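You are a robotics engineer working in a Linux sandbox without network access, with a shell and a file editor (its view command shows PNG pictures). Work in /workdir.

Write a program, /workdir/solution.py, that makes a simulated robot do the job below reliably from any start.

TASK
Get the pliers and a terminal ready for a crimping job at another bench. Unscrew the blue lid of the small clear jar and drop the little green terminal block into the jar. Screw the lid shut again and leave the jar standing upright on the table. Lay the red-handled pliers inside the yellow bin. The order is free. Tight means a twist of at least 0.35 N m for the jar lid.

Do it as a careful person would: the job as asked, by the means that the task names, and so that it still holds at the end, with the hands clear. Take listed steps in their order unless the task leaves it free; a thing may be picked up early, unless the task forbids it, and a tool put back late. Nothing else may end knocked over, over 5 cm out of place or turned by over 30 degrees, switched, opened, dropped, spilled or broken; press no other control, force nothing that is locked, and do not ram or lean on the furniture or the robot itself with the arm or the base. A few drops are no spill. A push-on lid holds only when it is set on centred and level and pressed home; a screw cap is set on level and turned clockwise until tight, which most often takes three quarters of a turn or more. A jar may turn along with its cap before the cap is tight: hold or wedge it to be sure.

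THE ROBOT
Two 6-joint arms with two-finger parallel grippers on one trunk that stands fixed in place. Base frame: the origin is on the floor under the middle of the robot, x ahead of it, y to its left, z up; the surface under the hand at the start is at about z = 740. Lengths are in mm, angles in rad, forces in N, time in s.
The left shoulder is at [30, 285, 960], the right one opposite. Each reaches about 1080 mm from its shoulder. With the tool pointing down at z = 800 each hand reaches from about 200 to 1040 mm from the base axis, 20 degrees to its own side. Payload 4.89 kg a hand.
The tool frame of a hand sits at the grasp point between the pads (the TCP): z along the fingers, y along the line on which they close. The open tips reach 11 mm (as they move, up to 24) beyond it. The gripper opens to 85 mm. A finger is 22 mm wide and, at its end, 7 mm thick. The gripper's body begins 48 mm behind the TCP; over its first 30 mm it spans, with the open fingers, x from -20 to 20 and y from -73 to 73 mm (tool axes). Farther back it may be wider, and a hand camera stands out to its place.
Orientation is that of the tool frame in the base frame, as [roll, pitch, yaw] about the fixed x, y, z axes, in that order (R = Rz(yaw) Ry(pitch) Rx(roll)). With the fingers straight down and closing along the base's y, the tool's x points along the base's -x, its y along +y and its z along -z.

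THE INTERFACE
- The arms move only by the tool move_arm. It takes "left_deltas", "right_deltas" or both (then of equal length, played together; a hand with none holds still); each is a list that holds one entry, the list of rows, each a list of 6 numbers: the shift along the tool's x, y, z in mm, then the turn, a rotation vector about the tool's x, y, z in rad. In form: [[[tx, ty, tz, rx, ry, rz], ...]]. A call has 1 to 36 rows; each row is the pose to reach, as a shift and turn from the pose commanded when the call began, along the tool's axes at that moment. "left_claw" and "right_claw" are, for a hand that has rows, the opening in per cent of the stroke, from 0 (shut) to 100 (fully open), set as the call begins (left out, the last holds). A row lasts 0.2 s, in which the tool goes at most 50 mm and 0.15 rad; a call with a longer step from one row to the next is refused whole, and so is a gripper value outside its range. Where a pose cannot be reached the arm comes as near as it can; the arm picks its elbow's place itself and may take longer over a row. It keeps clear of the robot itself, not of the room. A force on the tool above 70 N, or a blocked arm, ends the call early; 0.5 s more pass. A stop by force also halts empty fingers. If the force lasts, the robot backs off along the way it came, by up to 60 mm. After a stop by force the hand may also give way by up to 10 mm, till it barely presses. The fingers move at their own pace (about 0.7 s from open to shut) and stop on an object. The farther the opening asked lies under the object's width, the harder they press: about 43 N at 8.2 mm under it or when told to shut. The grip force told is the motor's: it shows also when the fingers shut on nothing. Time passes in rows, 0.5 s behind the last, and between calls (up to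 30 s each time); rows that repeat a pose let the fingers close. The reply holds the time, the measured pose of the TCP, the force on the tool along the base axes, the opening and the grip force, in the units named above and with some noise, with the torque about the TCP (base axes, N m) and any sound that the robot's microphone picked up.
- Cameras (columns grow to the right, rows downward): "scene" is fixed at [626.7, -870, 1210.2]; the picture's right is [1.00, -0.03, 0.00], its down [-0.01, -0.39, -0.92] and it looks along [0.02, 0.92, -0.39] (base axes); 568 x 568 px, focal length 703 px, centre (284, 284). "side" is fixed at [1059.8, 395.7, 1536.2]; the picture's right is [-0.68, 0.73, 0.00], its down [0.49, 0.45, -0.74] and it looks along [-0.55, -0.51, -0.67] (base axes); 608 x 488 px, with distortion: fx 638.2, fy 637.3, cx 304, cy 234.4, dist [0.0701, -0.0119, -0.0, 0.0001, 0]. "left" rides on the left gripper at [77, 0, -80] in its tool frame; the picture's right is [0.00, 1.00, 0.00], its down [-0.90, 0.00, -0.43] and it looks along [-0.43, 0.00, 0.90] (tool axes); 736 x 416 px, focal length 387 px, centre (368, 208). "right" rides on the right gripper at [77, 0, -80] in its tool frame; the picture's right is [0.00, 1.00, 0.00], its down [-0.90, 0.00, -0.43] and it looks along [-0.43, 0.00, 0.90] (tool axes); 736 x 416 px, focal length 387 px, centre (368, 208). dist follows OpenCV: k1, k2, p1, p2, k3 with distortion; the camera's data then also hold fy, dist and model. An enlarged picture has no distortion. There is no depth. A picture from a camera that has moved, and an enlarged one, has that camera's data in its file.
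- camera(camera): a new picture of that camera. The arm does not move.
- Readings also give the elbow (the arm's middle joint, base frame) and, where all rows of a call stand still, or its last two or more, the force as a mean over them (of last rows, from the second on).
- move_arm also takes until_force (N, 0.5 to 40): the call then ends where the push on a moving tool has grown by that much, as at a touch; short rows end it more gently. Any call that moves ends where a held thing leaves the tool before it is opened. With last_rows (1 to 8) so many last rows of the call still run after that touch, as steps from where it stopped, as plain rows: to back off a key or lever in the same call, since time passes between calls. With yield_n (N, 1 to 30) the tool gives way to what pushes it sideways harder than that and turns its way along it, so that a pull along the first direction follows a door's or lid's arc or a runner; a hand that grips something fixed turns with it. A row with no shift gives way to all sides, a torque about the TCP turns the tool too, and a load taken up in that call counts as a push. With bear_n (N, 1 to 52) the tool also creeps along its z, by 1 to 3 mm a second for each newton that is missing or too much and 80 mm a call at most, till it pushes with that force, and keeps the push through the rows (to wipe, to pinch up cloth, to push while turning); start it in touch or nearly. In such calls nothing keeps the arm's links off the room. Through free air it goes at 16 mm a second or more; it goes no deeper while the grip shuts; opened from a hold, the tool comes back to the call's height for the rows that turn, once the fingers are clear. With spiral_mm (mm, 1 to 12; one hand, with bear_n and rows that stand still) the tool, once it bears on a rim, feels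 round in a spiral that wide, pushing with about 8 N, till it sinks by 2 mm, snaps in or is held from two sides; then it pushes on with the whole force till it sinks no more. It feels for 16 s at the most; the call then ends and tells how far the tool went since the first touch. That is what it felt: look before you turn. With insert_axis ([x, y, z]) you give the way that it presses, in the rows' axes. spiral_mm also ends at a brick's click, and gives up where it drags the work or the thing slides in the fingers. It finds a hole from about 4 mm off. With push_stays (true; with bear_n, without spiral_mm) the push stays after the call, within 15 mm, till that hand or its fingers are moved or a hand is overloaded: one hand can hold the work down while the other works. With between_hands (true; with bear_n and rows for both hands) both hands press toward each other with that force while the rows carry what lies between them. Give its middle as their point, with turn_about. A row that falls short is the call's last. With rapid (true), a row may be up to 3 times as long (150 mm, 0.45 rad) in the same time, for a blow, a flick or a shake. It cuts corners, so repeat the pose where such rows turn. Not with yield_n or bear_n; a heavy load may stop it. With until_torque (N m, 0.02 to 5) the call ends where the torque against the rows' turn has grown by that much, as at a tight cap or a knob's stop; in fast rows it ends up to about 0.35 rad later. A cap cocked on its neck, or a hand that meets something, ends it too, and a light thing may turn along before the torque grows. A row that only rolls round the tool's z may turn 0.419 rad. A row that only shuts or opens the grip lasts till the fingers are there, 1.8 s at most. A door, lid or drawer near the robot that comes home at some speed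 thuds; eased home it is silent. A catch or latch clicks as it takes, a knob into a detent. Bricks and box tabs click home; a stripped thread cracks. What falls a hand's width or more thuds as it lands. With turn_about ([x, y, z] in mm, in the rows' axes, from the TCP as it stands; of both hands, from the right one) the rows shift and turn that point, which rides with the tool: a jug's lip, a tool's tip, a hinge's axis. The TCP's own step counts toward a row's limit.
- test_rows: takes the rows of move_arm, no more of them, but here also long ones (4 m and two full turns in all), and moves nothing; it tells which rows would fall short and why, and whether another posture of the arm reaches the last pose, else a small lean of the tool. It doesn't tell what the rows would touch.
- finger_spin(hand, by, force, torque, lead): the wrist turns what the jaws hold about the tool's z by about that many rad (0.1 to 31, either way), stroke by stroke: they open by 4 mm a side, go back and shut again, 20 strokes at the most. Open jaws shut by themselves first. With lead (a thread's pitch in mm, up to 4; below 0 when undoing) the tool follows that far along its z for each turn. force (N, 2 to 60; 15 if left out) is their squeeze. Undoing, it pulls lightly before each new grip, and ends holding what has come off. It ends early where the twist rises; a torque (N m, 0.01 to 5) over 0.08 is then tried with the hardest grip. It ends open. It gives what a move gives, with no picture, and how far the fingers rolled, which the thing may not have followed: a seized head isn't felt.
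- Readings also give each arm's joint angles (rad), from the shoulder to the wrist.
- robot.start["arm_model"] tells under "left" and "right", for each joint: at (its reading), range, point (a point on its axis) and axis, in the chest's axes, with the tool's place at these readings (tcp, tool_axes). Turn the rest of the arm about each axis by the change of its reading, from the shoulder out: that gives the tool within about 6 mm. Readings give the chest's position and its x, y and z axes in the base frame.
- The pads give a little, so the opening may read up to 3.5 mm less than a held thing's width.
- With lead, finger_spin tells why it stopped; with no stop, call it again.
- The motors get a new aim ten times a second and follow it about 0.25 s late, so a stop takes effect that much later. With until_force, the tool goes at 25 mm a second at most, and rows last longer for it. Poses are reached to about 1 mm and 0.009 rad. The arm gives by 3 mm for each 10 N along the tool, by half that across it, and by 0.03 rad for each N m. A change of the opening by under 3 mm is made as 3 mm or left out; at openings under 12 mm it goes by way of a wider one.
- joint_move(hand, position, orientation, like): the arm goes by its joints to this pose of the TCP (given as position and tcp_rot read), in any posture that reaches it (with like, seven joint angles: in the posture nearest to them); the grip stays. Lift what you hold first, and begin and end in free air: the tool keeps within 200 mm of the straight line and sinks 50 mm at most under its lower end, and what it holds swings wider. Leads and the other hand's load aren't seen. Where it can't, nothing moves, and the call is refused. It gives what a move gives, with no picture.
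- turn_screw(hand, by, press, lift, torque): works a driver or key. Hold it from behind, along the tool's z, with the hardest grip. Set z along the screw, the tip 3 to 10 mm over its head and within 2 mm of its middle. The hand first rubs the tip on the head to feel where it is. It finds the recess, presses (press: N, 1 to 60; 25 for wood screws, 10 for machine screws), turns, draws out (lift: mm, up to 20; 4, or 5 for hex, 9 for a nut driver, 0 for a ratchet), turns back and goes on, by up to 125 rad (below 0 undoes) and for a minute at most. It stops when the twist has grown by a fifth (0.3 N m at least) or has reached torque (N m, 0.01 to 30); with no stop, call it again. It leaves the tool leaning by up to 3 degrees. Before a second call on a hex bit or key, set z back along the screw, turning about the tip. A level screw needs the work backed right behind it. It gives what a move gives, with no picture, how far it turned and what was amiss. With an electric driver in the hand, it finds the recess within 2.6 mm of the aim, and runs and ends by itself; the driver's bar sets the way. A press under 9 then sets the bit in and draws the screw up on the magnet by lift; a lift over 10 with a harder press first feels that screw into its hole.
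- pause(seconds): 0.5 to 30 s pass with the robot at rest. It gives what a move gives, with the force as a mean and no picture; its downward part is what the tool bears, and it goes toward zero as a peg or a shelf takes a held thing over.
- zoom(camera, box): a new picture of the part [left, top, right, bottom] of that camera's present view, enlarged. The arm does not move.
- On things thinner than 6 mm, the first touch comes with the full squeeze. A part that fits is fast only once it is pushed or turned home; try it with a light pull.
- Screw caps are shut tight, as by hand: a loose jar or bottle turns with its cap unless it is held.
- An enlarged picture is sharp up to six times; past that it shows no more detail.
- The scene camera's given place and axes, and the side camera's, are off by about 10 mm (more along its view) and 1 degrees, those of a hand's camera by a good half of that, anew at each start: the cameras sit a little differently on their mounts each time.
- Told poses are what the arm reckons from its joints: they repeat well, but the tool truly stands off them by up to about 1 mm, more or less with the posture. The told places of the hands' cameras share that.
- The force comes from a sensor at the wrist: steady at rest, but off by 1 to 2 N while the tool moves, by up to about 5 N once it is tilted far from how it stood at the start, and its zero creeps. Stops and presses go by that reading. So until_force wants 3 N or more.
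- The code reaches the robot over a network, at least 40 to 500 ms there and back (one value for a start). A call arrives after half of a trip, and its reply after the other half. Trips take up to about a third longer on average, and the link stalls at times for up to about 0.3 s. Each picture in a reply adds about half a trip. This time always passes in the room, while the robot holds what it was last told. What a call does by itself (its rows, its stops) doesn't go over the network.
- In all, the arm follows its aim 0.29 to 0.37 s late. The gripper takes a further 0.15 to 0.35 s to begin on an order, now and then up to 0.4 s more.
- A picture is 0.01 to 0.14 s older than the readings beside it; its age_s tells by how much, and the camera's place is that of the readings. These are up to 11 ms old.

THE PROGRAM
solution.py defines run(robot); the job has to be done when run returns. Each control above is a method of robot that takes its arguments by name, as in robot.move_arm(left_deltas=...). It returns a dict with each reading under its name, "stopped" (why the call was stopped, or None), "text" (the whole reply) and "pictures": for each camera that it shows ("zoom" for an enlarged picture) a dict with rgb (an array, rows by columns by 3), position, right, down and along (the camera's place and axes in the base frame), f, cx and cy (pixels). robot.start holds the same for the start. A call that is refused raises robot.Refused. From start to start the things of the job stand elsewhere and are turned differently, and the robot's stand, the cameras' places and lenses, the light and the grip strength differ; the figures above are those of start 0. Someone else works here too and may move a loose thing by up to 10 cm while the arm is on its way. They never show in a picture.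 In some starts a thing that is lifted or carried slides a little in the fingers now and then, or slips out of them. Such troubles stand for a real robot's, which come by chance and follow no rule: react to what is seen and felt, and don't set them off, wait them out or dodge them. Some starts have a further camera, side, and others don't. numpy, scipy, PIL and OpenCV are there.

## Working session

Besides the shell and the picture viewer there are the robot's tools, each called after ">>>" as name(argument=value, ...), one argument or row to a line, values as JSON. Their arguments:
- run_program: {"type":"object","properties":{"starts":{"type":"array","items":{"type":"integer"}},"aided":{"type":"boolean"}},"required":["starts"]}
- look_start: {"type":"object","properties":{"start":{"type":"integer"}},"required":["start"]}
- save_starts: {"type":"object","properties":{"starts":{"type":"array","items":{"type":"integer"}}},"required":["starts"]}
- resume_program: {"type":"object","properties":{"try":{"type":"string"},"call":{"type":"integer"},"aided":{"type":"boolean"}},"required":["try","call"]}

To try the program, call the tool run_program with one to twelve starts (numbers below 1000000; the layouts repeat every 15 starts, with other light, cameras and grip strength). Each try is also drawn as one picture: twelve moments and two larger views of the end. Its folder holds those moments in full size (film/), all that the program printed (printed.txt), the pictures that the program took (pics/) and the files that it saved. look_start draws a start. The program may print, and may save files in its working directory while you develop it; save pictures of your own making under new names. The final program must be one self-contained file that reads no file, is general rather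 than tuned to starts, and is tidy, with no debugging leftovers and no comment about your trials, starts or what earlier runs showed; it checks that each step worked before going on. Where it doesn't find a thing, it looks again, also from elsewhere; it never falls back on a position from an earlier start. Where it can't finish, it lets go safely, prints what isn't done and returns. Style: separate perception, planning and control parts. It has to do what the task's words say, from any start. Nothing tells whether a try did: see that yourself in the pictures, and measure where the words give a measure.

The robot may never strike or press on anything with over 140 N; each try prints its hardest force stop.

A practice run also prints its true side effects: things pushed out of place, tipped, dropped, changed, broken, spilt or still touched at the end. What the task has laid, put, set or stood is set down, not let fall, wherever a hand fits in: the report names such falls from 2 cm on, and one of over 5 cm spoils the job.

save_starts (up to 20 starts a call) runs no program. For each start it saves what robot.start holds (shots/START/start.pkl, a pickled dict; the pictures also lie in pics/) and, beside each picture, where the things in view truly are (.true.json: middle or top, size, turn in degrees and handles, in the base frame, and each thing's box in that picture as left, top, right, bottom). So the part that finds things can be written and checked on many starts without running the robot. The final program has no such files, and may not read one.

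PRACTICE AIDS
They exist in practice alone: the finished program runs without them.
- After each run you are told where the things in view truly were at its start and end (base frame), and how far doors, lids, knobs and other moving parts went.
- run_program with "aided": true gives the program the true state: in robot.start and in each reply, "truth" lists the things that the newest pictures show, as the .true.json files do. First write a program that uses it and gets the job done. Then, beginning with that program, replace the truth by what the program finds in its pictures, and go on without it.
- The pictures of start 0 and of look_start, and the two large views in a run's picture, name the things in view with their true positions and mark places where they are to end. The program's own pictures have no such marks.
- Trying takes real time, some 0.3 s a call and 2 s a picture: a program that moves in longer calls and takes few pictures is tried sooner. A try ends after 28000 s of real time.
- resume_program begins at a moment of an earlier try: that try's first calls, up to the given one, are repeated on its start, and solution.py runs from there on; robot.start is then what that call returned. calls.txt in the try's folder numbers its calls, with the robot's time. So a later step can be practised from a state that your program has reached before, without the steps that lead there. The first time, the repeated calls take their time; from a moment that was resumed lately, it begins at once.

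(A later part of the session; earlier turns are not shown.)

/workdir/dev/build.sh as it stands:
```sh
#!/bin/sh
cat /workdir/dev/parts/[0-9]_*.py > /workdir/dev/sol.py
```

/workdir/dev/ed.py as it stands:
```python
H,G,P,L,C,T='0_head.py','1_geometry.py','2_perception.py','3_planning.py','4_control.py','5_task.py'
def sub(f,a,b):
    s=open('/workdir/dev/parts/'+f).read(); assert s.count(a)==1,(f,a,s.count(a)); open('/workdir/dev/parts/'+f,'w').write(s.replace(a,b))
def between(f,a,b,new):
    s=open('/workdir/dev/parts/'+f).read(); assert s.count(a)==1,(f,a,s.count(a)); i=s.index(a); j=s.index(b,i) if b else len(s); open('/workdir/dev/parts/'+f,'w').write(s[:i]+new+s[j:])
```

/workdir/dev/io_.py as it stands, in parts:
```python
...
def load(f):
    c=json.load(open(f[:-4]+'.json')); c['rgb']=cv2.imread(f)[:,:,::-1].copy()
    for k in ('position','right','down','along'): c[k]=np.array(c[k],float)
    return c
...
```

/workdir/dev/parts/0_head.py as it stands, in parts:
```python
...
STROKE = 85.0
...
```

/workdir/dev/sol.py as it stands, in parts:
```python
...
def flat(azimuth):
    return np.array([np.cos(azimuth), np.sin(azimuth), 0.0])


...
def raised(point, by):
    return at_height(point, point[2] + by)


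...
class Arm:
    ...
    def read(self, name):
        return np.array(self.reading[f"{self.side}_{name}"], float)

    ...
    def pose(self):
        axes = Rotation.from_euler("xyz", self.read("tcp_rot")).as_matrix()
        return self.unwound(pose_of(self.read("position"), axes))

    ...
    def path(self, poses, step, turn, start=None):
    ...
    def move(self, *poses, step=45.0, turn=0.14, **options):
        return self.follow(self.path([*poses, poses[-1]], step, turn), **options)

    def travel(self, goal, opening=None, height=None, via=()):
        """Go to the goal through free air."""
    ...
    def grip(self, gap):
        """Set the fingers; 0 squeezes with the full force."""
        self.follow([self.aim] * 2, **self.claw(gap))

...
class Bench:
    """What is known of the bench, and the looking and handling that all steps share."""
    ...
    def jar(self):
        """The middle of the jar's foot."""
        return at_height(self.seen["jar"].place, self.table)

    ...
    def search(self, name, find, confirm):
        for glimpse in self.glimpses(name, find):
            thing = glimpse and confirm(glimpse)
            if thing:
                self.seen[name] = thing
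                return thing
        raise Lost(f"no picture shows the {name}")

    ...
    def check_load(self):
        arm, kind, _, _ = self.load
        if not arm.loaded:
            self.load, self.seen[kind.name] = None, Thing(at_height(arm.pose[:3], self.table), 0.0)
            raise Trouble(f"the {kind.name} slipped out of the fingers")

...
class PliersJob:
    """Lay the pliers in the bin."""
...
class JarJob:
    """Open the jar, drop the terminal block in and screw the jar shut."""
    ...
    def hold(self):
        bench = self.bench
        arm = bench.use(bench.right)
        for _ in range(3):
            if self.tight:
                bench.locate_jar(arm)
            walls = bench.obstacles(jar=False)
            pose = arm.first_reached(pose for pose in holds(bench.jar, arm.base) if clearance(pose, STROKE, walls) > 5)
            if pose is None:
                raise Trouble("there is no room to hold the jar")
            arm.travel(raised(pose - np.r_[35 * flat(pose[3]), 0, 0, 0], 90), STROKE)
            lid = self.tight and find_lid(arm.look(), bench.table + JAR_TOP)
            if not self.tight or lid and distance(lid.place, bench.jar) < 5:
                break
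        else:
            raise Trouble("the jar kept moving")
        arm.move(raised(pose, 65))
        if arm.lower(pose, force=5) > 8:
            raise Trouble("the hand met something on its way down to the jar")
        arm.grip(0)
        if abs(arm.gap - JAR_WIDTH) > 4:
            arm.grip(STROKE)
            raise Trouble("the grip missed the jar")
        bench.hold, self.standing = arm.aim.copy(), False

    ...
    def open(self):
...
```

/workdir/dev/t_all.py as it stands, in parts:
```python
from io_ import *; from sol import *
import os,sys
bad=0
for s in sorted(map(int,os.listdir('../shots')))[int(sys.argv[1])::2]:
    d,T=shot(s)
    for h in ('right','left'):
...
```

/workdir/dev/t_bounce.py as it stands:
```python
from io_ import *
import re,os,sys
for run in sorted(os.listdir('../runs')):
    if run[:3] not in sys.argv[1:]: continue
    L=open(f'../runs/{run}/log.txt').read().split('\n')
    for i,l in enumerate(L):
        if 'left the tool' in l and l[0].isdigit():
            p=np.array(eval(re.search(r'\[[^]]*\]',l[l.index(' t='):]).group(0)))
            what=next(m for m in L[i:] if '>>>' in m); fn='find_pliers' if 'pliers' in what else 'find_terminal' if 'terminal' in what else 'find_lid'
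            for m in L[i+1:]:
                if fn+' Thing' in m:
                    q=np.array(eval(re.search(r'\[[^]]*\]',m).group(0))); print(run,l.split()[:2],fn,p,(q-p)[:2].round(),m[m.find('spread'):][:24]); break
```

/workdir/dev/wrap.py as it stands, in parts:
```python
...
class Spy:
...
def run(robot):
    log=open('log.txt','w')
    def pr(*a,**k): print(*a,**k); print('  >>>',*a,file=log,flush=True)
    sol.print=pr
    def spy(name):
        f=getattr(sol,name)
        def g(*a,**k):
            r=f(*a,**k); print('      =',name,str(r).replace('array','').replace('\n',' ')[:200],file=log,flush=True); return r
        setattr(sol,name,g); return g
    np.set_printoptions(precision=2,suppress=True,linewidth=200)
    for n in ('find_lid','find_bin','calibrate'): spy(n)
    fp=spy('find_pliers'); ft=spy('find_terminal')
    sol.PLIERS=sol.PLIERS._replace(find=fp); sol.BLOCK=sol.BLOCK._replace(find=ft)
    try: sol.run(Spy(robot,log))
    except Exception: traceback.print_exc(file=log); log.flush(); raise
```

>>> run_program(
  starts=[25,29,33,36,37,38,41,43,1050,1036],
)

```text
start 25: the program ran to its end; ended at 523 s after 256 calls; force stops 0; side effects: none; picture: runs/016_start25/film.png
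truly, at the start (base frame, mm): parts jar middle [650.0, 50.0, 775.0], turned -90.0 degrees; terminal block middle [826.0, -20.0, 745.0], turned 0.0 degrees; pliers middle [820.0, -172.0, 748.0], turned -77.0 degrees; parts bin middle [536.0, 370.0, 802.0], turned -170.0 degrees; jar lid middle [650.0, 50.0, 807.0], turned -90.0 degrees; stripboard middle [725.0, -195.0, 748.0], turned -84.0 degrees
truly, at the end (base frame, mm): parts jar middle [648.0, 50.0, 775.0], turned -92.0 degrees; terminal block middle [647.0, 50.0, 749.0], turned 149.0 degrees; pliers middle [545.0, 361.0, 752.0], turned 100.0 degrees; parts bin middle [536.0, 370.0, 802.0], turned -170.0 degrees
truly, parts that move: claw finger turns from 0 (shut) to 35 (open) degrees: 17.5 at the start, 17.5 to 17.5 on the way, 17.5 at the end; claw thumb turns from 0 (shut) to 35 (open) degrees: 17.5 at the start, 17.5 to 17.5 on the way, 17.5 at the end; claw wrist turns from -75 (shut) to 75 (open) degrees: 0 at the start, 0 to 0 on the way, 0 at the end; claw boom turns from -25 (shut) to 50 (open) degrees: -0 at the start, -0 to -0 on the way, -0 at the end; claw turntable turns from -75 (shut) to 75 (open) degrees: -0 at the start, -0 to -0 on the way, -0 at the end
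Done: the pliers lie in the bin.
Done: the terminal block is in the jar.
Done: the lid is screwed tight.
Done: the jar stands upright.

start 29: the program ran to its end; ended at 488 s after 252 calls; force stops 0; side effects: none; picture: runs/016_start29/film.png
truly, at the start (base frame, mm): parts jar middle [600.0, 50.0, 775.0], turned -90.0 degrees; terminal block middle [771.0, -15.0, 745.0], turned 179.0 degrees; pliers middle [653.0, -329.0, 748.0], turned -170.0 degrees; parts bin middle [471.0, 516.0, 802.0], turned 122.0 degrees; jar lid middle [600.0, 50.0, 807.0], turned -90.0 degrees; stripboard middle [675.0, -195.0, 748.0], turned -84.0 degrees; claw finger middle [775.0, 196.0, 828.0], turned to 17.5 degrees (shut 0.0, open 35.0); claw boom middle [786.0, 288.0, 826.0], turned to -0.0 degrees (shut -25.0, open 50.0); claw wrist middle [789.0, 235.0, 815.0], turned to 0.0 degrees (shut -75.0, open 75.0); claw turntable middle [791.0, 335.0, 815.0], turned to -0.0 degrees (shut -75.0, open 75.0); claw thumb middle [815.0, 196.0, 828.0], turned to 17.5 degrees (shut 0.0, open 35.0)
truly, at the end (base frame, mm): parts jar middle [598.0, 50.0, 775.0], turned -91.0 degrees; terminal block middle [597.0, 50.0, 749.0], turned 152.0 degrees; pliers middle [476.0, 527.0, 752.0], turned -147.0 degrees; parts bin middle [471.0, 516.0, 802.0], turned 122.0 degrees; tester slider middle [712.0, -458.0, 764.0], slid to -0.0 (shut 0.0, open 10.0)
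truly, parts that move: claw finger turns from 0 (shut) to 35 (open) degrees: 17.5 at the start, 17.5 to 17.5 on the way, 17.5 at the end; claw boom turns from -25 (shut) to 50 (open) degrees: -0 at the start, -0 to -0 on the way, -0 at the end; claw wrist turns from -75 (shut) to 75 (open) degrees: 0 at the start, 0 to 0 on the way, 0 at the end; claw turntable turns from -75 (shut) to 75 (open) degrees: -0 at the start, -0 to -0 on the way, -0 at the end; claw thumb turns from 0 (shut) to 35 (open) degrees: 17.5 at the start, 17.5 to 17.5 on the way, 17.5 at the end; pan knob turns from -150 (shut) to 150 (open) degrees: 0 at the start, 0 to 0 on the way, 0 at the end; tester slider slides from 0 (shut) to 10 (open) mm: -0 at the start, -0 to -0 on the way, -0 at the end; claw knob turns from -150 (shut) to 150 (open) degrees: 0 at the start, 0 to 0 on the way, 0 at the end
Done: the pliers lie in the bin.
Done: the terminal block is in the jar.
Done: the lid is screwed tight.
Done: the jar stands upright.

start 33: the program ran to its end; ended at 436 s after 235 calls; force stops 0; side effects: none; picture: runs/016_start33/film.png
truly, at the start (base frame, mm): parts jar middle [600.0, 50.0, 775.0], turned -90.0 degrees; terminal block middle [695.0, 3.0, 745.0], turned 52.0 degrees; pliers middle [775.0, -197.0, 748.0], turned -89.0 degrees; parts bin middle [505.0, 264.0, 802.0], turned -58.0 degrees; jar lid middle [600.0, 50.0, 807.0], turned -90.0 degrees; stripboard middle [675.0, -195.0, 748.0], turned -84.0 degrees; claw finger middle [775.0, 196.0, 828.0], turned to 17.5 degrees (shut 0.0, open 35.0); claw boom middle [786.0, 288.0, 826.0], turned to -0.0 degrees (shut -25.0, open 50.0)
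truly, at the end (base frame, mm): parts jar middle [599.0, 50.0, 775.0], turned -92.0 degrees; terminal block middle [598.0, 51.0, 749.0], turned 152.0 degrees; pliers middle [500.0, 252.0, 752.0], turned 32.0 degrees; parts bin middle [505.0, 264.0, 802.0], turned -58.0 degrees; tester slider middle [711.0, -457.0, 764.0], slid to -0.0 (shut 0.0, open 10.0)
truly, parts that move: claw finger turns from 0 (shut) to 35 (open) degrees: 17.5 at the start, 17.5 to 17.5 on the way, 17.5 at the end; claw boom turns from -25 (shut) to 50 (open) degrees: -0 at the start, -0 to -0 on the way, -0 at the end; pan knob turns from -150 (shut) to 150 (open) degrees: 0 at the start, 0 to 0 on the way, 0 at the end; claw thumb turns from 0 (shut) to 35 (open) degrees: 17.5 at the start, 17.5 to 17.5 on the way, 17.5 at the end; claw wrist turns from -75 (shut) to 75 (open) degrees: 0 at the start, 0 to 0 on the way, 0 at the end; claw turntable turns from -75 (shut) to 75 (open) degrees: -0 at the start, -0 to -0 on the way, -0 at the end; tester slider slides from 0 (shut) to 10 (open) mm: -0 at the start, -0 to -0 on the way, -0 at the end
Done: the pliers lie in the bin.
Done: the terminal block is in the jar.
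Done: the lid is screwed tight.
Done: the jar stands upright.

start 36: the program ran to its end; ended at 437 s after 232 calls; force stops 0; side effects: none; picture: runs/016_start36/film.png
truly, at the start (base frame, mm): parts jar middle [700.0, 0.0, 775.0], turned -90.0 degrees; terminal block middle [856.0, -88.0, 745.0], turned -62.0 degrees; pliers middle [865.0, -168.0, 748.0], turned -176.0 degrees; parts bin middle [667.0, 190.0, 802.0], turned -74.0 degrees; jar lid middle [700.0, 0.0, 807.0], turned -90.0 degrees; stripboard middle [775.0, -245.0, 748.0], turned -84.0 degrees
truly, at the end (base frame, mm): parts jar middle [698.0, 0.0, 775.0], turned -91.0 degrees; terminal block middle [699.0, 0.0, 749.0], turned 144.0 degrees; pliers middle [675.0, 201.0, 752.0], turned -164.0 degrees; parts bin middle [667.0, 190.0, 802.0], turned -74.0 degrees
truly, parts that move: claw finger turns from 0 (shut) to 35 (open) degrees: 17.5 at the start, 17.5 to 17.5 on the way, 17.5 at the end; claw thumb turns from 0 (shut) to 35 (open) degrees: 17.5 at the start, 17.5 to 17.5 on the way, 17.5 at the end; claw wrist turns from -75 (shut) to 75 (open) degrees: 0 at the start, 0 to 0 on the way, 0 at the end; claw boom turns from -25 (shut) to 50 (open) degrees: -0 at the start, -0 to -0 on the way, -0 at the end; claw turntable turns from -75 (shut) to 75 (open) degrees: -0 at the start, -0 to -0 on the way, -0 at the end
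Done: the pliers lie in the bin.
Done: the terminal block is in the jar.
Done: the lid is screwed tight.
Done: the jar stands upright.

start 37: the program ran to its end; ended at 581 s after 314 calls; force stops 0; side effects: none; picture: runs/016_start37/film.png
truly, at the start (base frame, mm): parts jar middle [600.0, -50.0, 775.0], turned -90.0 degrees; terminal block middle [688.0, -203.0, 745.0], turned 149.0 degrees; pliers middle [530.0, -294.0, 748.0], turned 138.0 degrees; parts bin middle [520.0, 282.0, 802.0], turned -80.0 degrees; claw boom middle [786.0, 188.0, 826.0], turned to -0.0 degrees (shut -25.0, open 50.0); claw finger middle [775.0, 96.0, 828.0], turned to 17.5 degrees (shut 0.0, open 35.0); jar lid middle [600.0, -50.0, 807.0], turned -90.0 degrees; claw turntable middle [791.0, 235.0, 815.0], turned to -0.0 degrees (shut -75.0, open 75.0); claw wrist middle [789.0, 135.0, 815.0], turned to 0.0 degrees (shut -75.0, open 75.0); claw thumb middle [815.0, 96.0, 828.0], turned to 17.5 degrees (shut 0.0, open 35.0); stripboard middle [675.0, -295.0, 748.0], turned -84.0 degrees; servo claw rig middle [795.0, 235.0, 765.0], turned -90.0 degrees
truly, at the end (base frame, mm): parts jar middle [600.0, -51.0, 775.0], turned -91.0 degrees; terminal block middle [599.0, -50.0, 749.0], turned 145.0 degrees; pliers middle [530.0, 276.0, 752.0], turned -171.0 degrees; parts bin middle [520.0, 282.0, 802.0], turned -80.0 degrees; tester slider middle [711.0, -557.0, 764.0], slid to -0.0 (shut 0.0, open 10.0); cell tester middle [695.0, -525.0, 755.0], turned -90.0 degrees; knob board middle [722.0, 587.0, 760.0], turned -52.0 degrees
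truly, parts that move: claw boom turns from -25 (shut) to 50 (open) degrees: -0 at the start, -0 to -0 on the way, -0 at the end; claw finger turns from 0 (shut) to 35 (open) degrees: 17.5 at the start, 17.5 to 17.5 on the way, 17.5 at the end; claw turntable turns from -75 (shut) to 75 (open) degrees: -0 at the start, -0 to -0 on the way, -0 at the end; claw wrist turns from -75 (shut) to 75 (open) degrees: 0 at the start, 0 to 0 on the way, 0 at the end; claw thumb turns from 0 (shut) to 35 (open) degrees: 17.5 at the start, 17.5 to 17.5 on the way, 17.5 at the end; pan knob turns from -150 (shut) to 150 (open) degrees: 0 at the start, 0 to 0 on the way, 0 at the end; roll knob turns from -150 (shut) to 150 (open) degrees: -0 at the start, -0 to -0 on the way, -0 at the end; tilt knob turns from -150 (shut) to 150 (open) degrees: -50 at the start, -50 to -50 on the way, -50 at the end
Trouble: the pliers slipped out of the fingers.
Trouble: the pliers slipped out of the fingers.
Trouble: the terminal block slipped out of the fingers.
Trouble: the terminal block slipped out of the fingers.
Done: the pliers lie in the bin.
Done: the terminal block is in the jar.
Done: the lid is screwed tight.
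Done: the jar stands upright.

start 38: the program ran to its end; ended at 447 s after 228 calls; force stops 0; side effects: none; picture: runs/016_start38/film.png
truly, at the start (base frame, mm): parts jar middle [650.0, 0.0, 775.0], turned -90.0 degrees; terminal block middle [748.0, -169.0, 745.0], turned 108.0 degrees; pliers middle [739.0, -346.0, 748.0], turned -174.0 degrees; parts bin middle [577.0, 226.0, 802.0], turned 136.0 degrees; claw boom middle [836.0, 238.0, 826.0], turned to -0.0 degrees (shut -25.0, open 50.0); claw turntable middle [841.0, 285.0, 815.0], turned to -0.0 degrees (shut -75.0, open 75.0); claw finger middle [825.0, 146.0, 828.0], turned to 17.5 degrees (shut 0.0, open 35.0); claw wrist middle [839.0, 185.0, 815.0], turned to 0.0 degrees (shut -75.0, open 75.0); claw thumb middle [865.0, 146.0, 828.0], turned to 17.5 degrees (shut 0.0, open 35.0); servo claw rig middle [845.0, 285.0, 765.0], turned -90.0 degrees; jar lid middle [650.0, 0.0, 807.0], turned -90.0 degrees; claw knob middle [783.0, 594.0, 769.0], turned to 0.0 degrees (shut -150.0, open 150.0)
truly, at the end (base frame, mm): parts jar middle [649.0, 0.0, 775.0], turned -91.0 degrees; terminal block middle [649.0, -1.0, 749.0], turned 147.0 degrees; pliers middle [577.0, 238.0, 752.0], turned -134.0 degrees; parts bin middle [577.0, 226.0, 802.0], turned 136.0 degrees
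truly, parts that move: claw boom turns from -25 (shut) to 50 (open) degrees: -0 at the start, -0 to -0 on the way, -0 at the end; claw turntable turns from -75 (shut) to 75 (open) degrees: -0 at the start, -0 to -0 on the way, -0 at the end; claw finger turns from 0 (shut) to 35 (open) degrees: 17.5 at the start, 17.5 to 17.5 on the way, 17.5 at the end; claw wrist turns from -75 (shut) to 75 (open) degrees: 0 at the start, 0 to 0 on the way, 0 at the end; claw thumb turns from 0 (shut) to 35 (open) degrees: 17.5 at the start, 17.5 to 17.5 on the way, 17.5 at the end; claw knob turns from -150 (shut) to 150 (open) degrees: 0 at the start, 0 to 0 on the way, 0 at the end; tester slider slides from 0 (shut) to 10 (open) mm: -0 at the start, -0 to -0 on the way, -0 at the end; heater switch turns from -12 (shut) to 12 (open) degrees: -12 at the start, -12 to -12 on the way, -12 at the end
Done: the pliers lie in the bin.
Done: the terminal block is in the jar.
Done: the lid is screwed tight.
Done: the jar stands upright.

start 41: the program ran to its end; ended at 430 s after 229 calls; force stops 0; side effects: none; picture: runs/016_start41/film.png
truly, at the start (base frame, mm): parts jar middle [650.0, -50.0, 775.0], turned -90.0 degrees; terminal block middle [701.0, -148.0, 745.0], turned -87.0 degrees; pliers middle [807.0, -316.0, 748.0], turned -94.0 degrees; parts bin middle [569.0, 300.0, 802.0], turned -134.0 degrees; jar lid middle [650.0, -50.0, 807.0], turned -90.0 degrees; stripboard middle [725.0, -295.0, 748.0], turned -84.0 degrees
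truly, at the end (base frame, mm): parts jar middle [649.0, -51.0, 775.0], turned -91.0 degrees; terminal block middle [649.0, -51.0, 749.0], turned -42.0 degrees; pliers middle [581.0, 299.0, 752.0], turned 136.0 degrees; parts bin middle [569.0, 300.0, 802.0], turned -134.0 degrees
truly, parts that move: pan knob turns from -150 (shut) to 150 (open) degrees: 0 at the start, 0 to 0 on the way, 0 at the end; claw finger turns from 0 (shut) to 35 (open) degrees: 17.5 at the start, 17.5 to 17.5 on the way, 17.5 at the end; claw thumb turns from 0 (shut) to 35 (open) degrees: 17.5 at the start, 17.5 to 17.5 on the way, 17.5 at the end; claw wrist turns from -75 (shut) to 75 (open) degrees: 0 at the start, 0 to 0 on the way, 0 at the end; claw boom turns from -25 (shut) to 50 (open) degrees: -0 at the start, -0 to -0 on the way, -0 at the end; claw turntable turns from -75 (shut) to 75 (open) degrees: -0 at the start, -0 to -0 on the way, -0 at the end; claw knob turns from -150 (shut) to 150 (open) degrees: 0 at the start, 0 to 0 on the way, 0 at the end; tilt knob turns from -150 (shut) to 150 (open) degrees: -50 at the start, -50 to -50 on the way, -50 at the end
Done: the pliers lie in the bin.
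Done: the terminal block is in the jar.
Done: the lid is screwed tight.
Done: the jar stands upright.

start 43: the program ran to its end; ended at 398 s after 235 calls; force stops 0; side effects: none; picture: runs/016_start43/film.png
truly, at the start (base frame, mm): parts jar middle [700.0, 50.0, 775.0], turned -90.0 degrees; terminal block middle [876.0, -135.0, 745.0], turned -54.0 degrees; pliers middle [674.0, -210.0, 748.0], turned 116.0 degrees; parts bin middle [619.0, 275.0, 802.0], turned -45.0 degrees
truly, at the end (base frame, mm): parts jar middle [700.0, 50.0, 775.0], turned -92.0 degrees; terminal block middle [699.0, 50.0, 749.0], turned -34.0 degrees; pliers middle [620.0, 287.0, 752.0], turned -135.0 degrees; parts bin middle [619.0, 275.0, 802.0], turned -45.0 degrees
truly, parts that move: claw finger turns from 0 (shut) to 35 (open) degrees: 17.5 at the start, 17.5 to 17.5 on the way, 17.5 at the end; claw thumb turns from 0 (shut) to 35 (open) degrees: 17.5 at the start, 17.5 to 17.5 on the way, 17.5 at the end; claw wrist turns from -75 (shut) to 75 (open) degrees: 0 at the start, 0 to 0 on the way, 0 at the end; claw boom turns from -25 (shut) to 50 (open) degrees: -0 at the start, -0 to -0 on the way, -0 at the end; claw turntable turns from -75 (shut) to 75 (open) degrees: -0 at the start, -0 to -0 on the way, -0 at the end; tester slider slides from 0 (shut) to 10 (open) mm: -0 at the start, -0 to -0 on the way, -0 at the end
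Done: the pliers lie in the bin.
Done: the terminal block is in the jar.
Done: the lid is screwed tight.
Done: the jar stands upright.

start 1050: the program ran to its end; ended at 481 s after 276 calls; force stops 0; side effects: none; picture: runs/016_start1050/film.png
truly, at the start (base frame, mm): parts jar middle [650.0, 0.0, 775.0], turned -90.0 degrees; terminal block middle [755.0, -163.0, 745.0], turned 156.0 degrees; pliers middle [807.0, -266.0, 748.0], turned -94.0 degrees; parts bin middle [607.0, 185.0, 802.0], turned 95.0 degrees; jar lid middle [650.0, 0.0, 807.0], turned -90.0 degrees; stripboard middle [725.0, -245.0, 748.0], turned -84.0 degrees
truly, at the end (base frame, mm): parts jar middle [648.0, -1.0, 775.0], turned -91.0 degrees; terminal block middle [647.0, 0.0, 749.0], turned 146.0 degrees; pliers middle [610.0, 193.0, 752.0], turned -173.0 degrees; parts bin middle [607.0, 185.0, 802.0], turned 95.0 degrees
truly, parts that move: claw finger turns from 0 (shut) to 35 (open) degrees: 17.5 at the start, 17.5 to 17.5 on the way, 17.5 at the end; claw thumb turns from 0 (shut) to 35 (open) degrees: 17.5 at the start, 17.5 to 17.5 on the way, 17.5 at the end; claw wrist turns from -75 (shut) to 75 (open) degrees: 0 at the start, 0 to 0 on the way, 0 at the end; claw boom turns from -25 (shut) to 50 (open) degrees: -0 at the start, -0 to -0 on the way, -0 at the end; claw turntable turns from -75 (shut) to 75 (open) degrees: -0 at the start, -0 to -0 on the way, -0 at the end; tester slider slides from 0 (shut) to 10 (open) mm: -0 at the start, -0 to -0 on the way, -0 at the end
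Trouble: the terminal block slipped out of the fingers.
Trouble: the terminal block slipped out of the fingers.
Done: the pliers lie in the bin.
Done: the terminal block is in the jar.
Done: the lid is screwed tight.
Done: the jar stands upright.

start 1036: the program ran to its end; ended at 422 s after 236 calls; force stops 0; side effects: none; picture: runs/016_start1036/film.png
truly, at the start (base frame, mm): parts jar middle [650.0, 0.0, 775.0], turned -90.0 degrees; terminal block middle [717.0, -20.0, 745.0], turned 108.0 degrees; pliers middle [803.0, -170.0, 748.0], turned -88.0 degrees; parts bin middle [634.0, 219.0, 802.0], turned 22.0 degrees; jar lid middle [650.0, 0.0, 807.0], turned -90.0 degrees
truly, at the end (base frame, mm): parts jar middle [650.0, 0.0, 775.0], turned -92.0 degrees; terminal block middle [648.0, 0.0, 749.0], turned 146.0 degrees; pliers middle [646.0, 210.0, 752.0], turned 112.0 degrees; parts bin middle [634.0, 219.0, 802.0], turned 22.0 degrees
truly, parts that move: claw finger turns from 0 (shut) to 35 (open) degrees: 17.5 at the start, 17.5 to 17.5 on the way, 17.5 at the end; claw thumb turns from 0 (shut) to 35 (open) degrees: 17.5 at the start, 17.5 to 17.5 on the way, 17.5 at the end; claw wrist turns from -75 (shut) to 75 (open) degrees: 0 at the start, 0 to 0 on the way, 0 at the end; claw boom turns from -25 (shut) to 50 (open) degrees: -0 at the start, -0 to -0 on the way, -0 at the end; claw turntable turns from -75 (shut) to 75 (open) degrees: -0 at the start, -0 to -0 on the way, -0 at the end
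Done: the pliers lie in the bin.
Done: the terminal block is in the jar.
Done: the lid is screwed tight.
Done: the jar stands upright.
```

```bash
cd /workdir/dev; python3 t_bounce.py 016; cat > t_moved.py <<'E'
import re,os,sys,numpy as np
for run in sorted(os.listdir('../runs')):
    if run[:3] not in sys.argv[1:]: continue
    L=open(f'../runs/{run}/log.txt').read().split('\n'); last={}; o=[]
    for i,l in enumerate(L):
        if 'pick>grip' in l: last={}
        m=re.search(r'= (find_pliers|find_terminal) Thing',l)
        if m:
            q=np.array(eval(re.search(r'\[[^]]*\]',l).group(0)))[:2]; k=m.group(1)
            if k in last and np.hypot(*(q-last[k]))>28: o.append((L[i-1].split()[:2],k,last[k].round(),q.round()))
            last[k]=q
    if o: print(run,*o)
E
python3 t_moved.py 011 012 016; grep -h "calibrate" ../runs/016*/log.txt | grep "  = " | sed 's/.*np.float64//' | tr '\n' ' ' | cut -c1-900
```

```text
016_start1050 ['117', 'set_down>carry>travel'] find_terminal [ 539.4 -113.2  852.2] [ 53. -14.] spread=0.0)
016_start1050 ['137', 'bring_near>pick>rise'] find_terminal [ 592.6 -127.5  852.2] [-2.  0.] spread=0.0)
016_start37 ['86', 'line_up>carry>travel'] find_pliers [ 482.1 -161.5  931.5] [   9. -145.] spread=np.float64(0.3152
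016_start37 ['114', 'step>pick>rise'] find_pliers [ 488.8 -303.9  926.4] [ 6. -8.] spread=np.float64(0.1177
016_start37 ['171', 'set_down>carry>travel'] find_terminal [ 508.8 -168.4  852.5] [ 65. -14.] spread=0.0)
016_start37 ['193', 'set_down>carry>travel'] find_terminal [ 469.6 -159.8  852. ] [-2.  1.] spread=0.0)
011_start2 (['104', 'pick>hover>look'], 'find_terminal', array([ 776., -152.]), array([807., -91.]))
012_start27 (['73', 'pick>hover>look'], 'find_pliers', array([ 632., -221.]), array([ 555., -193.]))
016_start1050 (['76', 'pick>hover>look'], 'find_pliers', array([ 813., -266.]), array([ 796., -301.]))
(0.23675979453880203)) (0.26492677002643106)) (0.358468149421622)) (0.2788277347236541)) (0.23561812871452759)) (0.3076961983152451)) (0.2943332962382019)) (0.24949532489308268)) (0.19803234606673215)) (0.21533315558900767)) (0.24849189424039153)) (0.2612887159251134)) (0.2266793194770358)) (0.2831364396040392)) (0.2831446520022034)) (0.3450581579377072)) (0.24344435719383561)) (0.24087660892416807)) (0.21462694480405098)) (0.29410067902727377)) 
```

View /workdir/runs/016_start37/film.png

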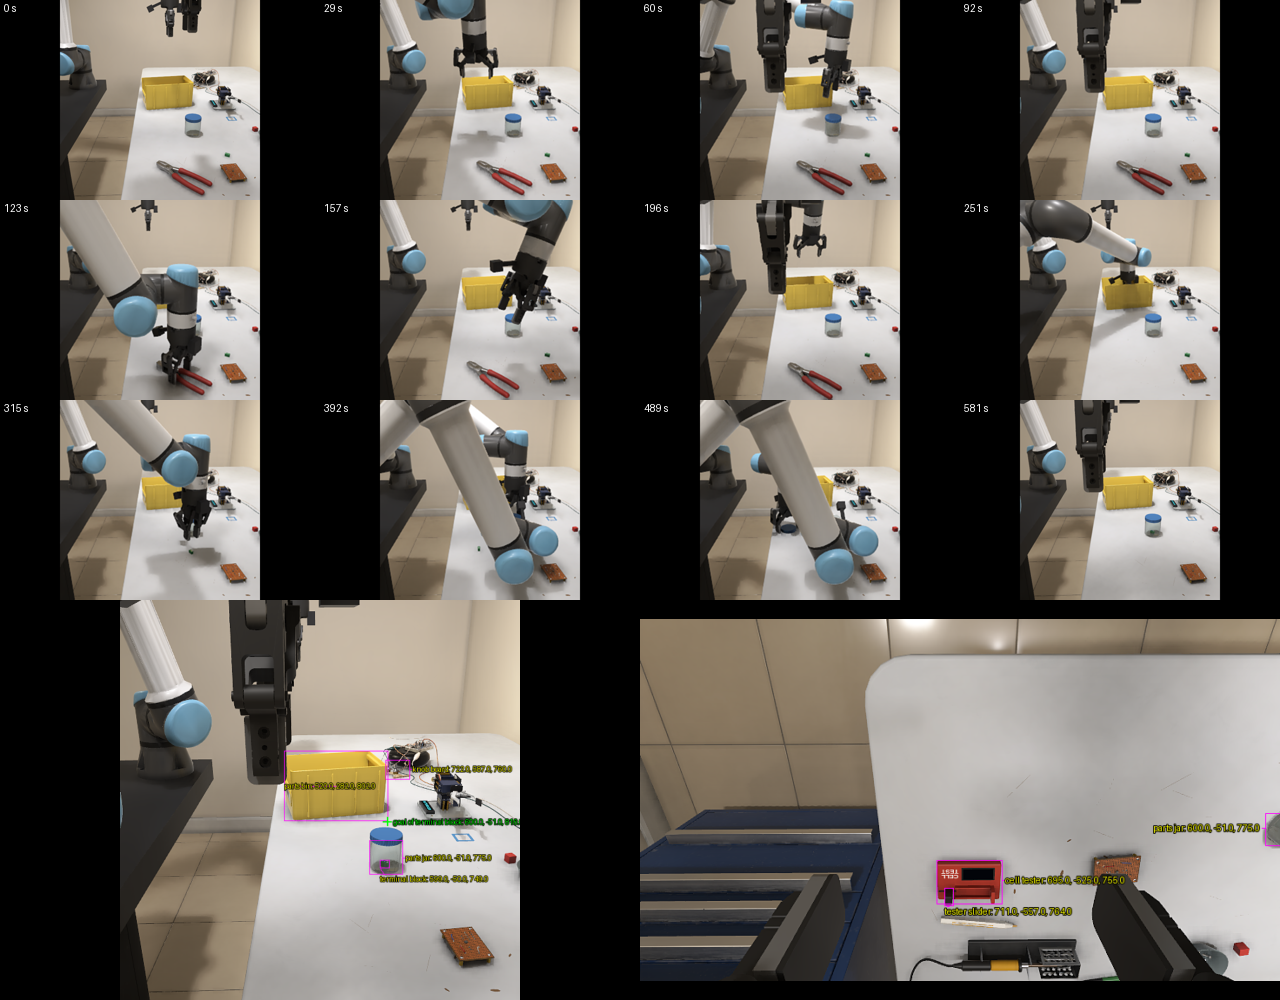

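```bash
cd /workdir/dev; python3 - <<'E'
from ed import *
sub(T,"arm.travel(raised(pose - np.r_[35 * flat(pose[3]), 0, 0, 0], 90), STROKE)","arm.travel(raised(pose - np.r_[40 * flat(pose[3]), 0, 0, 0], 62), STROKE)")
s=open('wrap.py').read()
s=s.replace("    try: sol.run(Spy(robot,log))","    import os\n    if os.path.exists('/workdir/dev/fault.py'):\n        import fault; fault.install(sol,robot,pr)\n    try: sol.run(Spy(robot,log))")
open('wrap.py','w').write(s)
E
./build.sh; cat ../solution.py; cat > fault.py <<'E'
import numpy as np, pickle, glob
def which(robot):
    for f in glob.glob('/workdir/shots/10*/start.pkl'):
        d=pickle.load(open(f,'rb'))
        if np.array_equal(d['pictures']['right']['rgb'][:20],robot.start['pictures']['right']['rgb'][:20]): return int(f.split('/')[-2])
def install(sol,robot,pr):
    s=which(robot); off={1002:6,1003:13,1004:20,1005:27,1006:34,1007:44}[s]; pr('FAULT lid drop at',off)
    def skip(self): self.done=True
    sol.PliersJob.step=skip
    init=sol.JarJob.__init__
    sol.JarJob.stage=lambda self:setattr(self,'staged',True)
    def fill(self): self.to_fill=False
    sol.JarJob.fill=fill
    sd=sol.Bench.set_down; state={}
    def set_down(self,pose):
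        arm,kind=self.load[:2]
        if kind.name=='lid' and not state:
            state[1]=1
            arm.move(np.r_[self.jar[0]-off,self.jar[1],self.table+112,arm.aim[3:]],step=10)
            arm.grip(80); arm.squeezing=arm.slipped=True
            self.check_load()
        sd(self,pose)
    sol.Bench.set_down=set_down
E
```

```text
import sys
sys.path.insert(0,'/workdir/dev')
from wrap import run
```

>>> run_program(
  starts=[1002,1003,1004,1005,1006,1007],
  aided=true,
)

```text
start 1002: the program ran to its end; ended at 371 s after 169 calls; force stops 0; side effects: none; picture: runs/017_start1002/film.png
truly, at the start (base frame, mm): parts jar middle [650.0, -50.0, 775.0], turned -90.0 degrees; terminal block middle [828.0, -172.0, 745.0], turned 123.0 degrees; pliers middle [642.0, -222.0, 748.0], turned 91.0 degrees; parts bin middle [572.0, 322.0, 802.0], turned 55.0 degrees; jar lid middle [650.0, -50.0, 807.0], turned -90.0 degrees; stripboard middle [725.0, -295.0, 748.0], turned -84.0 degrees
truly, at the end (base frame, mm): parts jar middle [651.0, -50.0, 775.0], turned -92.0 degrees; terminal block middle [828.0, -172.0, 745.0], turned 123.0 degrees; pliers middle [642.0, -222.0, 748.0], turned 91.0 degrees; parts bin middle [572.0, 322.0, 802.0], turned 55.0 degrees
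truly, parts that move: claw finger turns from 0 (shut) to 35 (open) degrees: 17.5 at the start, 17.5 to 17.5 on the way, 17.5 at the end; claw thumb turns from 0 (shut) to 35 (open) degrees: 17.5 at the start, 17.5 to 17.5 on the way, 17.5 at the end; claw wrist turns from -75 (shut) to 75 (open) degrees: 0 at the start, 0 to 0 on the way, 0 at the end; claw boom turns from -25 (shut) to 50 (open) degrees: -0 at the start, -0 to -0 on the way, -0 at the end; claw turntable turns from -75 (shut) to 75 (open) degrees: -0 at the start, -0 to -0 on the way, -0 at the end
FAULT lid drop at 6
Trouble: the lid slipped out of the fingers.
Done: the pliers lie in the bin.
NOT DONE: the terminal block is in the jar.
Done: the lid is screwed tight.
Done: the jar stands upright.

start 1003: the program ran to its end; ended at 431 s after 213 calls; force stops 0; side effects: none; picture: runs/017_start1003/film.png
truly, at the start (base frame, mm): parts jar middle [700.0, 50.0, 775.0], turned -90.0 degrees; terminal block middle [876.0, -135.0, 745.0], turned -54.0 degrees; pliers middle [674.0, -210.0, 748.0], turned 116.0 degrees; parts bin middle [619.0, 275.0, 802.0], turned -45.0 degrees; jar lid middle [700.0, 50.0, 807.0], turned -90.0 degrees
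truly, at the end (base frame, mm): parts jar middle [701.0, 49.0, 775.0], turned -93.0 degrees; terminal block middle [876.0, -135.0, 745.0], turned -54.0 degrees; pliers middle [674.0, -210.0, 748.0], turned 116.0 degrees; parts bin middle [619.0, 275.0, 802.0], turned -45.0 degrees
truly, parts that move: claw finger turns from 0 (shut) to 35 (open) degrees: 17.5 at the start, 17.5 to 17.5 on the way, 17.5 at the end; claw thumb turns from 0 (shut) to 35 (open) degrees: 17.5 at the start, 17.5 to 17.5 on the way, 17.5 at the end; claw wrist turns from -75 (shut) to 75 (open) degrees: 0 at the start, 0 to 0 on the way, 0 at the end; claw boom turns from -25 (shut) to 50 (open) degrees: -0 at the start, -0 to -0 on the way, -0 at the end; claw turntable turns from -75 (shut) to 75 (open) degrees: -0 at the start, -0 to -0 on the way, -0 at the end
FAULT lid drop at 13
Trouble: the lid slipped out of the fingers.
Trouble: the lid does not sit down on the jar.
Done: the pliers lie in the bin.
NOT DONE: the terminal block is in the jar.
Done: the lid is screwed tight.
Done: the jar stands upright.

start 1004: the program ran to its end; ended at 1690 s after 650 calls; force stops 0; side effects: none; picture: runs/017_start1004/film.png
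truly, at the start (base frame, mm): parts jar middle [600.0, 50.0, 775.0], turned -90.0 degrees; terminal block middle [771.0, -15.0, 745.0], turned 179.0 degrees; pliers middle [653.0, -329.0, 748.0], turned -170.0 degrees; parts bin middle [471.0, 516.0, 802.0], turned 122.0 degrees; claw turntable middle [791.0, 335.0, 815.0], turned to -0.0 degrees (shut -75.0, open 75.0); jar lid middle [600.0, 50.0, 807.0], turned -90.0 degrees; claw boom middle [786.0, 288.0, 826.0], turned to -0.0 degrees (shut -25.0, open 50.0); stripboard middle [675.0, -195.0, 748.0], turned -84.0 degrees; claw knob middle [733.0, 644.0, 769.0], turned to 0.0 degrees (shut -150.0, open 150.0); tilt knob middle [714.0, 669.0, 769.0], turned to -50.0 degrees (shut -150.0, open 150.0); roll knob middle [694.0, 694.0, 769.0], turned to -0.0 degrees (shut -150.0, open 150.0); servo lead rig plug middle [816.0, 387.0, 762.0], turned -90.0 degrees; pan knob middle [674.0, 719.0, 769.0], turned to 0.0 degrees (shut -150.0, open 150.0); knob board middle [722.0, 687.0, 760.0], turned -52.0 degrees; servo claw rig middle [795.0, 335.0, 765.0], turned -90.0 degrees; claw wrist middle [789.0, 235.0, 815.0], turned to 0.0 degrees (shut -75.0, open 75.0)
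truly, at the end (base frame, mm): parts jar middle [600.0, 50.0, 775.0], turned -92.0 degrees; terminal block middle [771.0, -15.0, 745.0], turned 179.0 degrees; pliers middle [653.0, -329.0, 748.0], turned -170.0 degrees; parts bin middle [471.0, 516.0, 802.0], turned 122.0 degrees; tester slider middle [711.0, -457.0, 764.0], slid to -0.0 (shut 0.0, open 10.0)
truly, parts that move: claw turntable turns from -75 (shut) to 75 (open) degrees: -0 at the start, -0 to -0 on the way, -0 at the end; claw boom turns from -25 (shut) to 50 (open) degrees: -0 at the start, -0 to -0 on the way, -0 at the end; claw knob turns from -150 (shut) to 150 (open) degrees: 0 at the start, 0 to 0 on the way, 0 at the end; tilt knob turns from -150 (shut) to 150 (open) degrees: -50 at the start, -50 to -50 on the way, -50 at the end; roll knob turns from -150 (shut) to 150 (open) degrees: -0 at the start, -0 to -0 on the way, -0 at the end; pan knob turns from -150 (shut) to 150 (open) degrees: 0 at the start, 0 to 0 on the way, 0 at the end; claw wrist turns from -75 (shut) to 75 (open) degrees: 0 at the start, 0 to 0 on the way, 0 at the end; claw finger turns from 0 (shut) to 35 (open) degrees: 17.5 at the start, 17.5 to 17.5 on the way, 17.5 at the end
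FAULT lid drop at 20
Trouble: the lid slipped out of the fingers.
Trouble: the lid does not sit down on the jar.
Trouble: the lid does not sit down on the jar.
Trouble: the lid does not sit down on the jar.
Trouble: the lid does not sit down on the jar.
Trouble: the lid does not sit down on the jar.
Trouble: the lid does not sit down on the jar.
Trouble: the lid does not sit down on the jar.
Trouble: the lid does not sit down on the jar.
Trouble: the lid has slid too far in the fingers.
Trouble: the lid does not sit down on the jar.
Trouble: the lid does not sit down on the jar.
Trouble: the lid does not sit down on the jar.
Trouble: the lid has slid too far in the fingers.
Trouble: the lid does not sit down on the jar.
Done: the pliers lie in the bin.
NOT DONE: the terminal block is in the jar.
NOT DONE: the lid is screwed tight.
NOT DONE: the jar stands upright.

start 1005: the program ran to its end; ended at 409 s after 291 calls; force stops 0; side effects: none; picture: runs/017_start1005/film.png
truly, at the start (base frame, mm): parts jar middle [650.0, 0.0, 775.0], turned -90.0 degrees; terminal block middle [755.0, -163.0, 745.0], turned 156.0 degrees; pliers middle [807.0, -266.0, 748.0], turned -94.0 degrees; parts bin middle [607.0, 185.0, 802.0], turned 95.0 degrees; stripboard middle [725.0, -245.0, 748.0], turned -84.0 degrees; jar lid middle [650.0, 0.0, 807.0], turned -90.0 degrees; cell tester middle [745.0, -475.0, 755.0], turned -90.0 degrees; tester slider middle [761.0, -507.0, 764.0], slid to -0.0 (shut 0.0, open 10.0); flux pen middle [835.0, -456.0, 746.0], turned -97.0 degrees; claw finger middle [825.0, 146.0, 828.0], turned to 17.5 degrees (shut 0.0, open 35.0); claw boom middle [836.0, 238.0, 826.0], turned to -0.0 degrees (shut -25.0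, open 50.0); soldering iron middle [910.0, -395.0, 770.0], turned -90.0 degrees; iron rest middle [910.0, -379.0, 763.0], turned -90.0 degrees
truly, at the end (base frame, mm): parts jar middle [650.0, -1.0, 775.0], turned -91.0 degrees; terminal block middle [755.0, -163.0, 745.0], turned 156.0 degrees; pliers middle [807.0, -266.0, 748.0], turned -94.0 degrees; parts bin middle [608.0, 187.0, 802.0], turned 95.0 degrees
truly, parts that move: tester slider slides from 0 (shut) to 10 (open) mm: -0 at the start, -0 to -0 on the way, -0 at the end; claw finger turns from 0 (shut) to 35 (open) degrees: 17.5 at the start, 17.5 to 17.5 on the way, 17.5 at the end; claw boom turns from -25 (shut) to 50 (open) degrees: -0 at the start, -0 to -0 on the way, -0 at the end; claw thumb turns from 0 (shut) to 35 (open) degrees: 17.5 at the start, 17.5 to 17.5 on the way, 17.5 at the end; claw wrist turns from -75 (shut) to 75 (open) degrees: 0 at the start, 0 to 0 on the way, 0 at the end; claw turntable turns from -75 (shut) to 75 (open) degrees: -0 at the start, -0 to -0 on the way, -0 at the end
FAULT lid drop at 27
Trouble: the lid slipped out of the fingers.
Trouble: the fingers met something on their way down to the lid.
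Trouble: the fingers met something on their way down to the lid.
Trouble: the last look does not show the lid.
Trouble: the last look does not show the lid.
Trouble: the last look does not show the lid.
Trouble: the last look does not show the lid.
Trouble: the last look does not show the lid.
Trouble: the last look does not show the lid.
Trouble: the last look does not show the lid.
Trouble: the last look does not show the lid.
Trouble: the last look does not show the lid.
Trouble: the last look does not show the lid.
Trouble: the last look does not show the lid.
Trouble: the last look does not show the lid.
Done: the pliers lie in the bin.
NOT DONE: the terminal block is in the jar.
NOT DONE: the lid is screwed tight.
NOT DONE: the jar stands upright.

start 1006: the program ran to its end; ended at 1732 s after 667 calls; force stops 0; side effects: none; picture: runs/017_start1006/film.png
truly, at the start (base frame, mm): parts jar middle [650.0, 0.0, 775.0], turned -90.0 degrees; terminal block middle [717.0, -20.0, 745.0], turned 107.0 degrees; pliers middle [803.0, -170.0, 748.0], turned -88.0 degrees; parts bin middle [634.0, 219.0, 802.0], turned 22.0 degrees; claw boom middle [836.0, 238.0, 826.0], turned to -0.0 degrees (shut -25.0, open 50.0); claw finger middle [825.0, 146.0, 828.0], turned to 17.5 degrees (shut 0.0, open 35.0); claw turntable middle [841.0, 285.0, 815.0], turned to -0.0 degrees (shut -75.0, open 75.0); jar lid middle [650.0, 0.0, 807.0], turned -90.0 degrees; claw wrist middle [839.0, 185.0, 815.0], turned to 0.0 degrees (shut -75.0, open 75.0); claw thumb middle [865.0, 146.0, 828.0], turned to 17.5 degrees (shut 0.0, open 35.0)
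truly, at the end (base frame, mm): parts jar middle [650.0, -1.0, 775.0], turned -96.0 degrees; terminal block middle [717.0, -20.0, 745.0], turned 107.0 degrees; pliers middle [803.0, -170.0, 748.0], turned -88.0 degrees; parts bin middle [634.0, 219.0, 802.0], turned 22.0 degrees
truly, parts that move: claw boom turns from -25 (shut) to 50 (open) degrees: -0 at the start, -0 to -0 on the way, -0 at the end; claw finger turns from 0 (shut) to 35 (open) degrees: 17.5 at the start, 17.5 to 17.5 on the way, 17.5 at the end; claw turntable turns from -75 (shut) to 75 (open) degrees: -0 at the start, -0 to -0 on the way, -0 at the end; claw wrist turns from -75 (shut) to 75 (open) degrees: 0 at the start, 0 to 0 on the way, 0 at the end; claw thumb turns from 0 (shut) to 35 (open) degrees: 17.5 at the start, 17.5 to 17.5 on the way, 17.5 at the end
FAULT lid drop at 34
Trouble: the lid slipped out of the fingers.
Trouble: the lid does not sit down on the jar.
Trouble: the lid does not sit down on the jar.
Trouble: the lid does not sit down on the jar.
Trouble: the lid does not sit down on the jar.
Trouble: the lid does not sit down on the jar.
Trouble: the lid does not sit down on the jar.
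Trouble: the lid does not sit down on the jar.
Trouble: the lid does not sit down on the jar.
Trouble: the lid has slid too far in the fingers.
Trouble: the lid does not sit down on the jar.
Trouble: the lid does not sit down on the jar.
Trouble: the lid does not sit down on the jar.
Trouble: the lid does not sit down on the jar.
Trouble: the lid does not sit down on the jar.
Done: the pliers lie in the bin.
NOT DONE: the terminal block is in the jar.
NOT DONE: the lid is screwed tight.
NOT DONE: the jar stands upright.

start 1007: the program ran to its end; ended at 1947 s after 698 calls; force stops 0; side effects: none; picture: runs/017_start1007/film.png
truly, at the start (base frame, mm): parts jar middle [650.0, 0.0, 775.0], turned -90.0 degrees; terminal block middle [776.0, -152.0, 745.0], turned -15.0 degrees; pliers middle [763.0, -333.0, 748.0], turned 172.0 degrees; parts bin middle [580.0, 191.0, 802.0], turned -174.0 degrees; claw boom middle [836.0, 238.0, 826.0], turned to -0.0 degrees (shut -25.0, open 50.0); jar lid middle [650.0, 0.0, 807.0], turned -90.0 degrees; claw finger middle [825.0, 146.0, 828.0], turned to 17.5 degrees (shut 0.0, open 35.0); claw turntable middle [841.0, 285.0, 815.0], turned to -0.0 degrees (shut -75.0, open 75.0); claw wrist middle [839.0, 185.0, 815.0], turned to 0.0 degrees (shut -75.0, open 75.0); claw thumb middle [865.0, 146.0, 828.0], turned to 17.5 degrees (shut 0.0, open 35.0); stripboard middle [725.0, -245.0, 748.0], turned -84.0 degrees
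truly, at the end (base frame, mm): parts jar middle [651.0, 0.0, 775.0], turned -96.0 degrees; terminal block middle [776.0, -152.0, 745.0], turned -15.0 degrees; pliers middle [763.0, -333.0, 748.0], turned 172.0 degrees; parts bin middle [580.0, 195.0, 802.0], turned -174.0 degrees
truly, parts that move: claw boom turns from -25 (shut) to 50 (open) degrees: -0 at the start, -0 to -0 on the way, -0 at the end; claw finger turns from 0 (shut) to 35 (open) degrees: 17.5 at the start, 17.5 to 17.5 on the way, 17.5 at the end; claw turntable turns from -75 (shut) to 75 (open) degrees: -0 at the start, -0 to -0 on the way, -0 at the end; claw wrist turns from -75 (shut) to 75 (open) degrees: 0 at the start, 0 to 0 on the way, 0 at the end; claw thumb turns from 0 (shut) to 35 (open) degrees: 17.5 at the start, 17.5 to 17.5 on the way, 17.5 at the end
FAULT lid drop at 44
Trouble: the lid slipped out of the fingers.
Trouble: the lid does not sit down on the jar.
Trouble: the lid does not sit down on the jar.
Trouble: the lid does not sit down on the jar.
Trouble: the lid does not sit down on the jar.
Trouble: the lid does not sit down on the jar.
Trouble: the lid does not sit down on the jar.
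Trouble: the lid does not sit down on the jar.
Trouble: the lid does not sit down on the jar.
Trouble: the lid does not sit down on the jar.
Trouble: the lid does not sit down on the jar.
Trouble: the lid does not sit down on the jar.
Trouble: the lid does not sit down on the jar.
Trouble: the lid does not sit down on the jar.
Trouble: the lid does not sit down on the jar.
Done: the pliers lie in the bin.
NOT DONE: the terminal block is in the jar.
NOT DONE: the lid is screwed tight.
NOT DONE: the jar stands upright.
```

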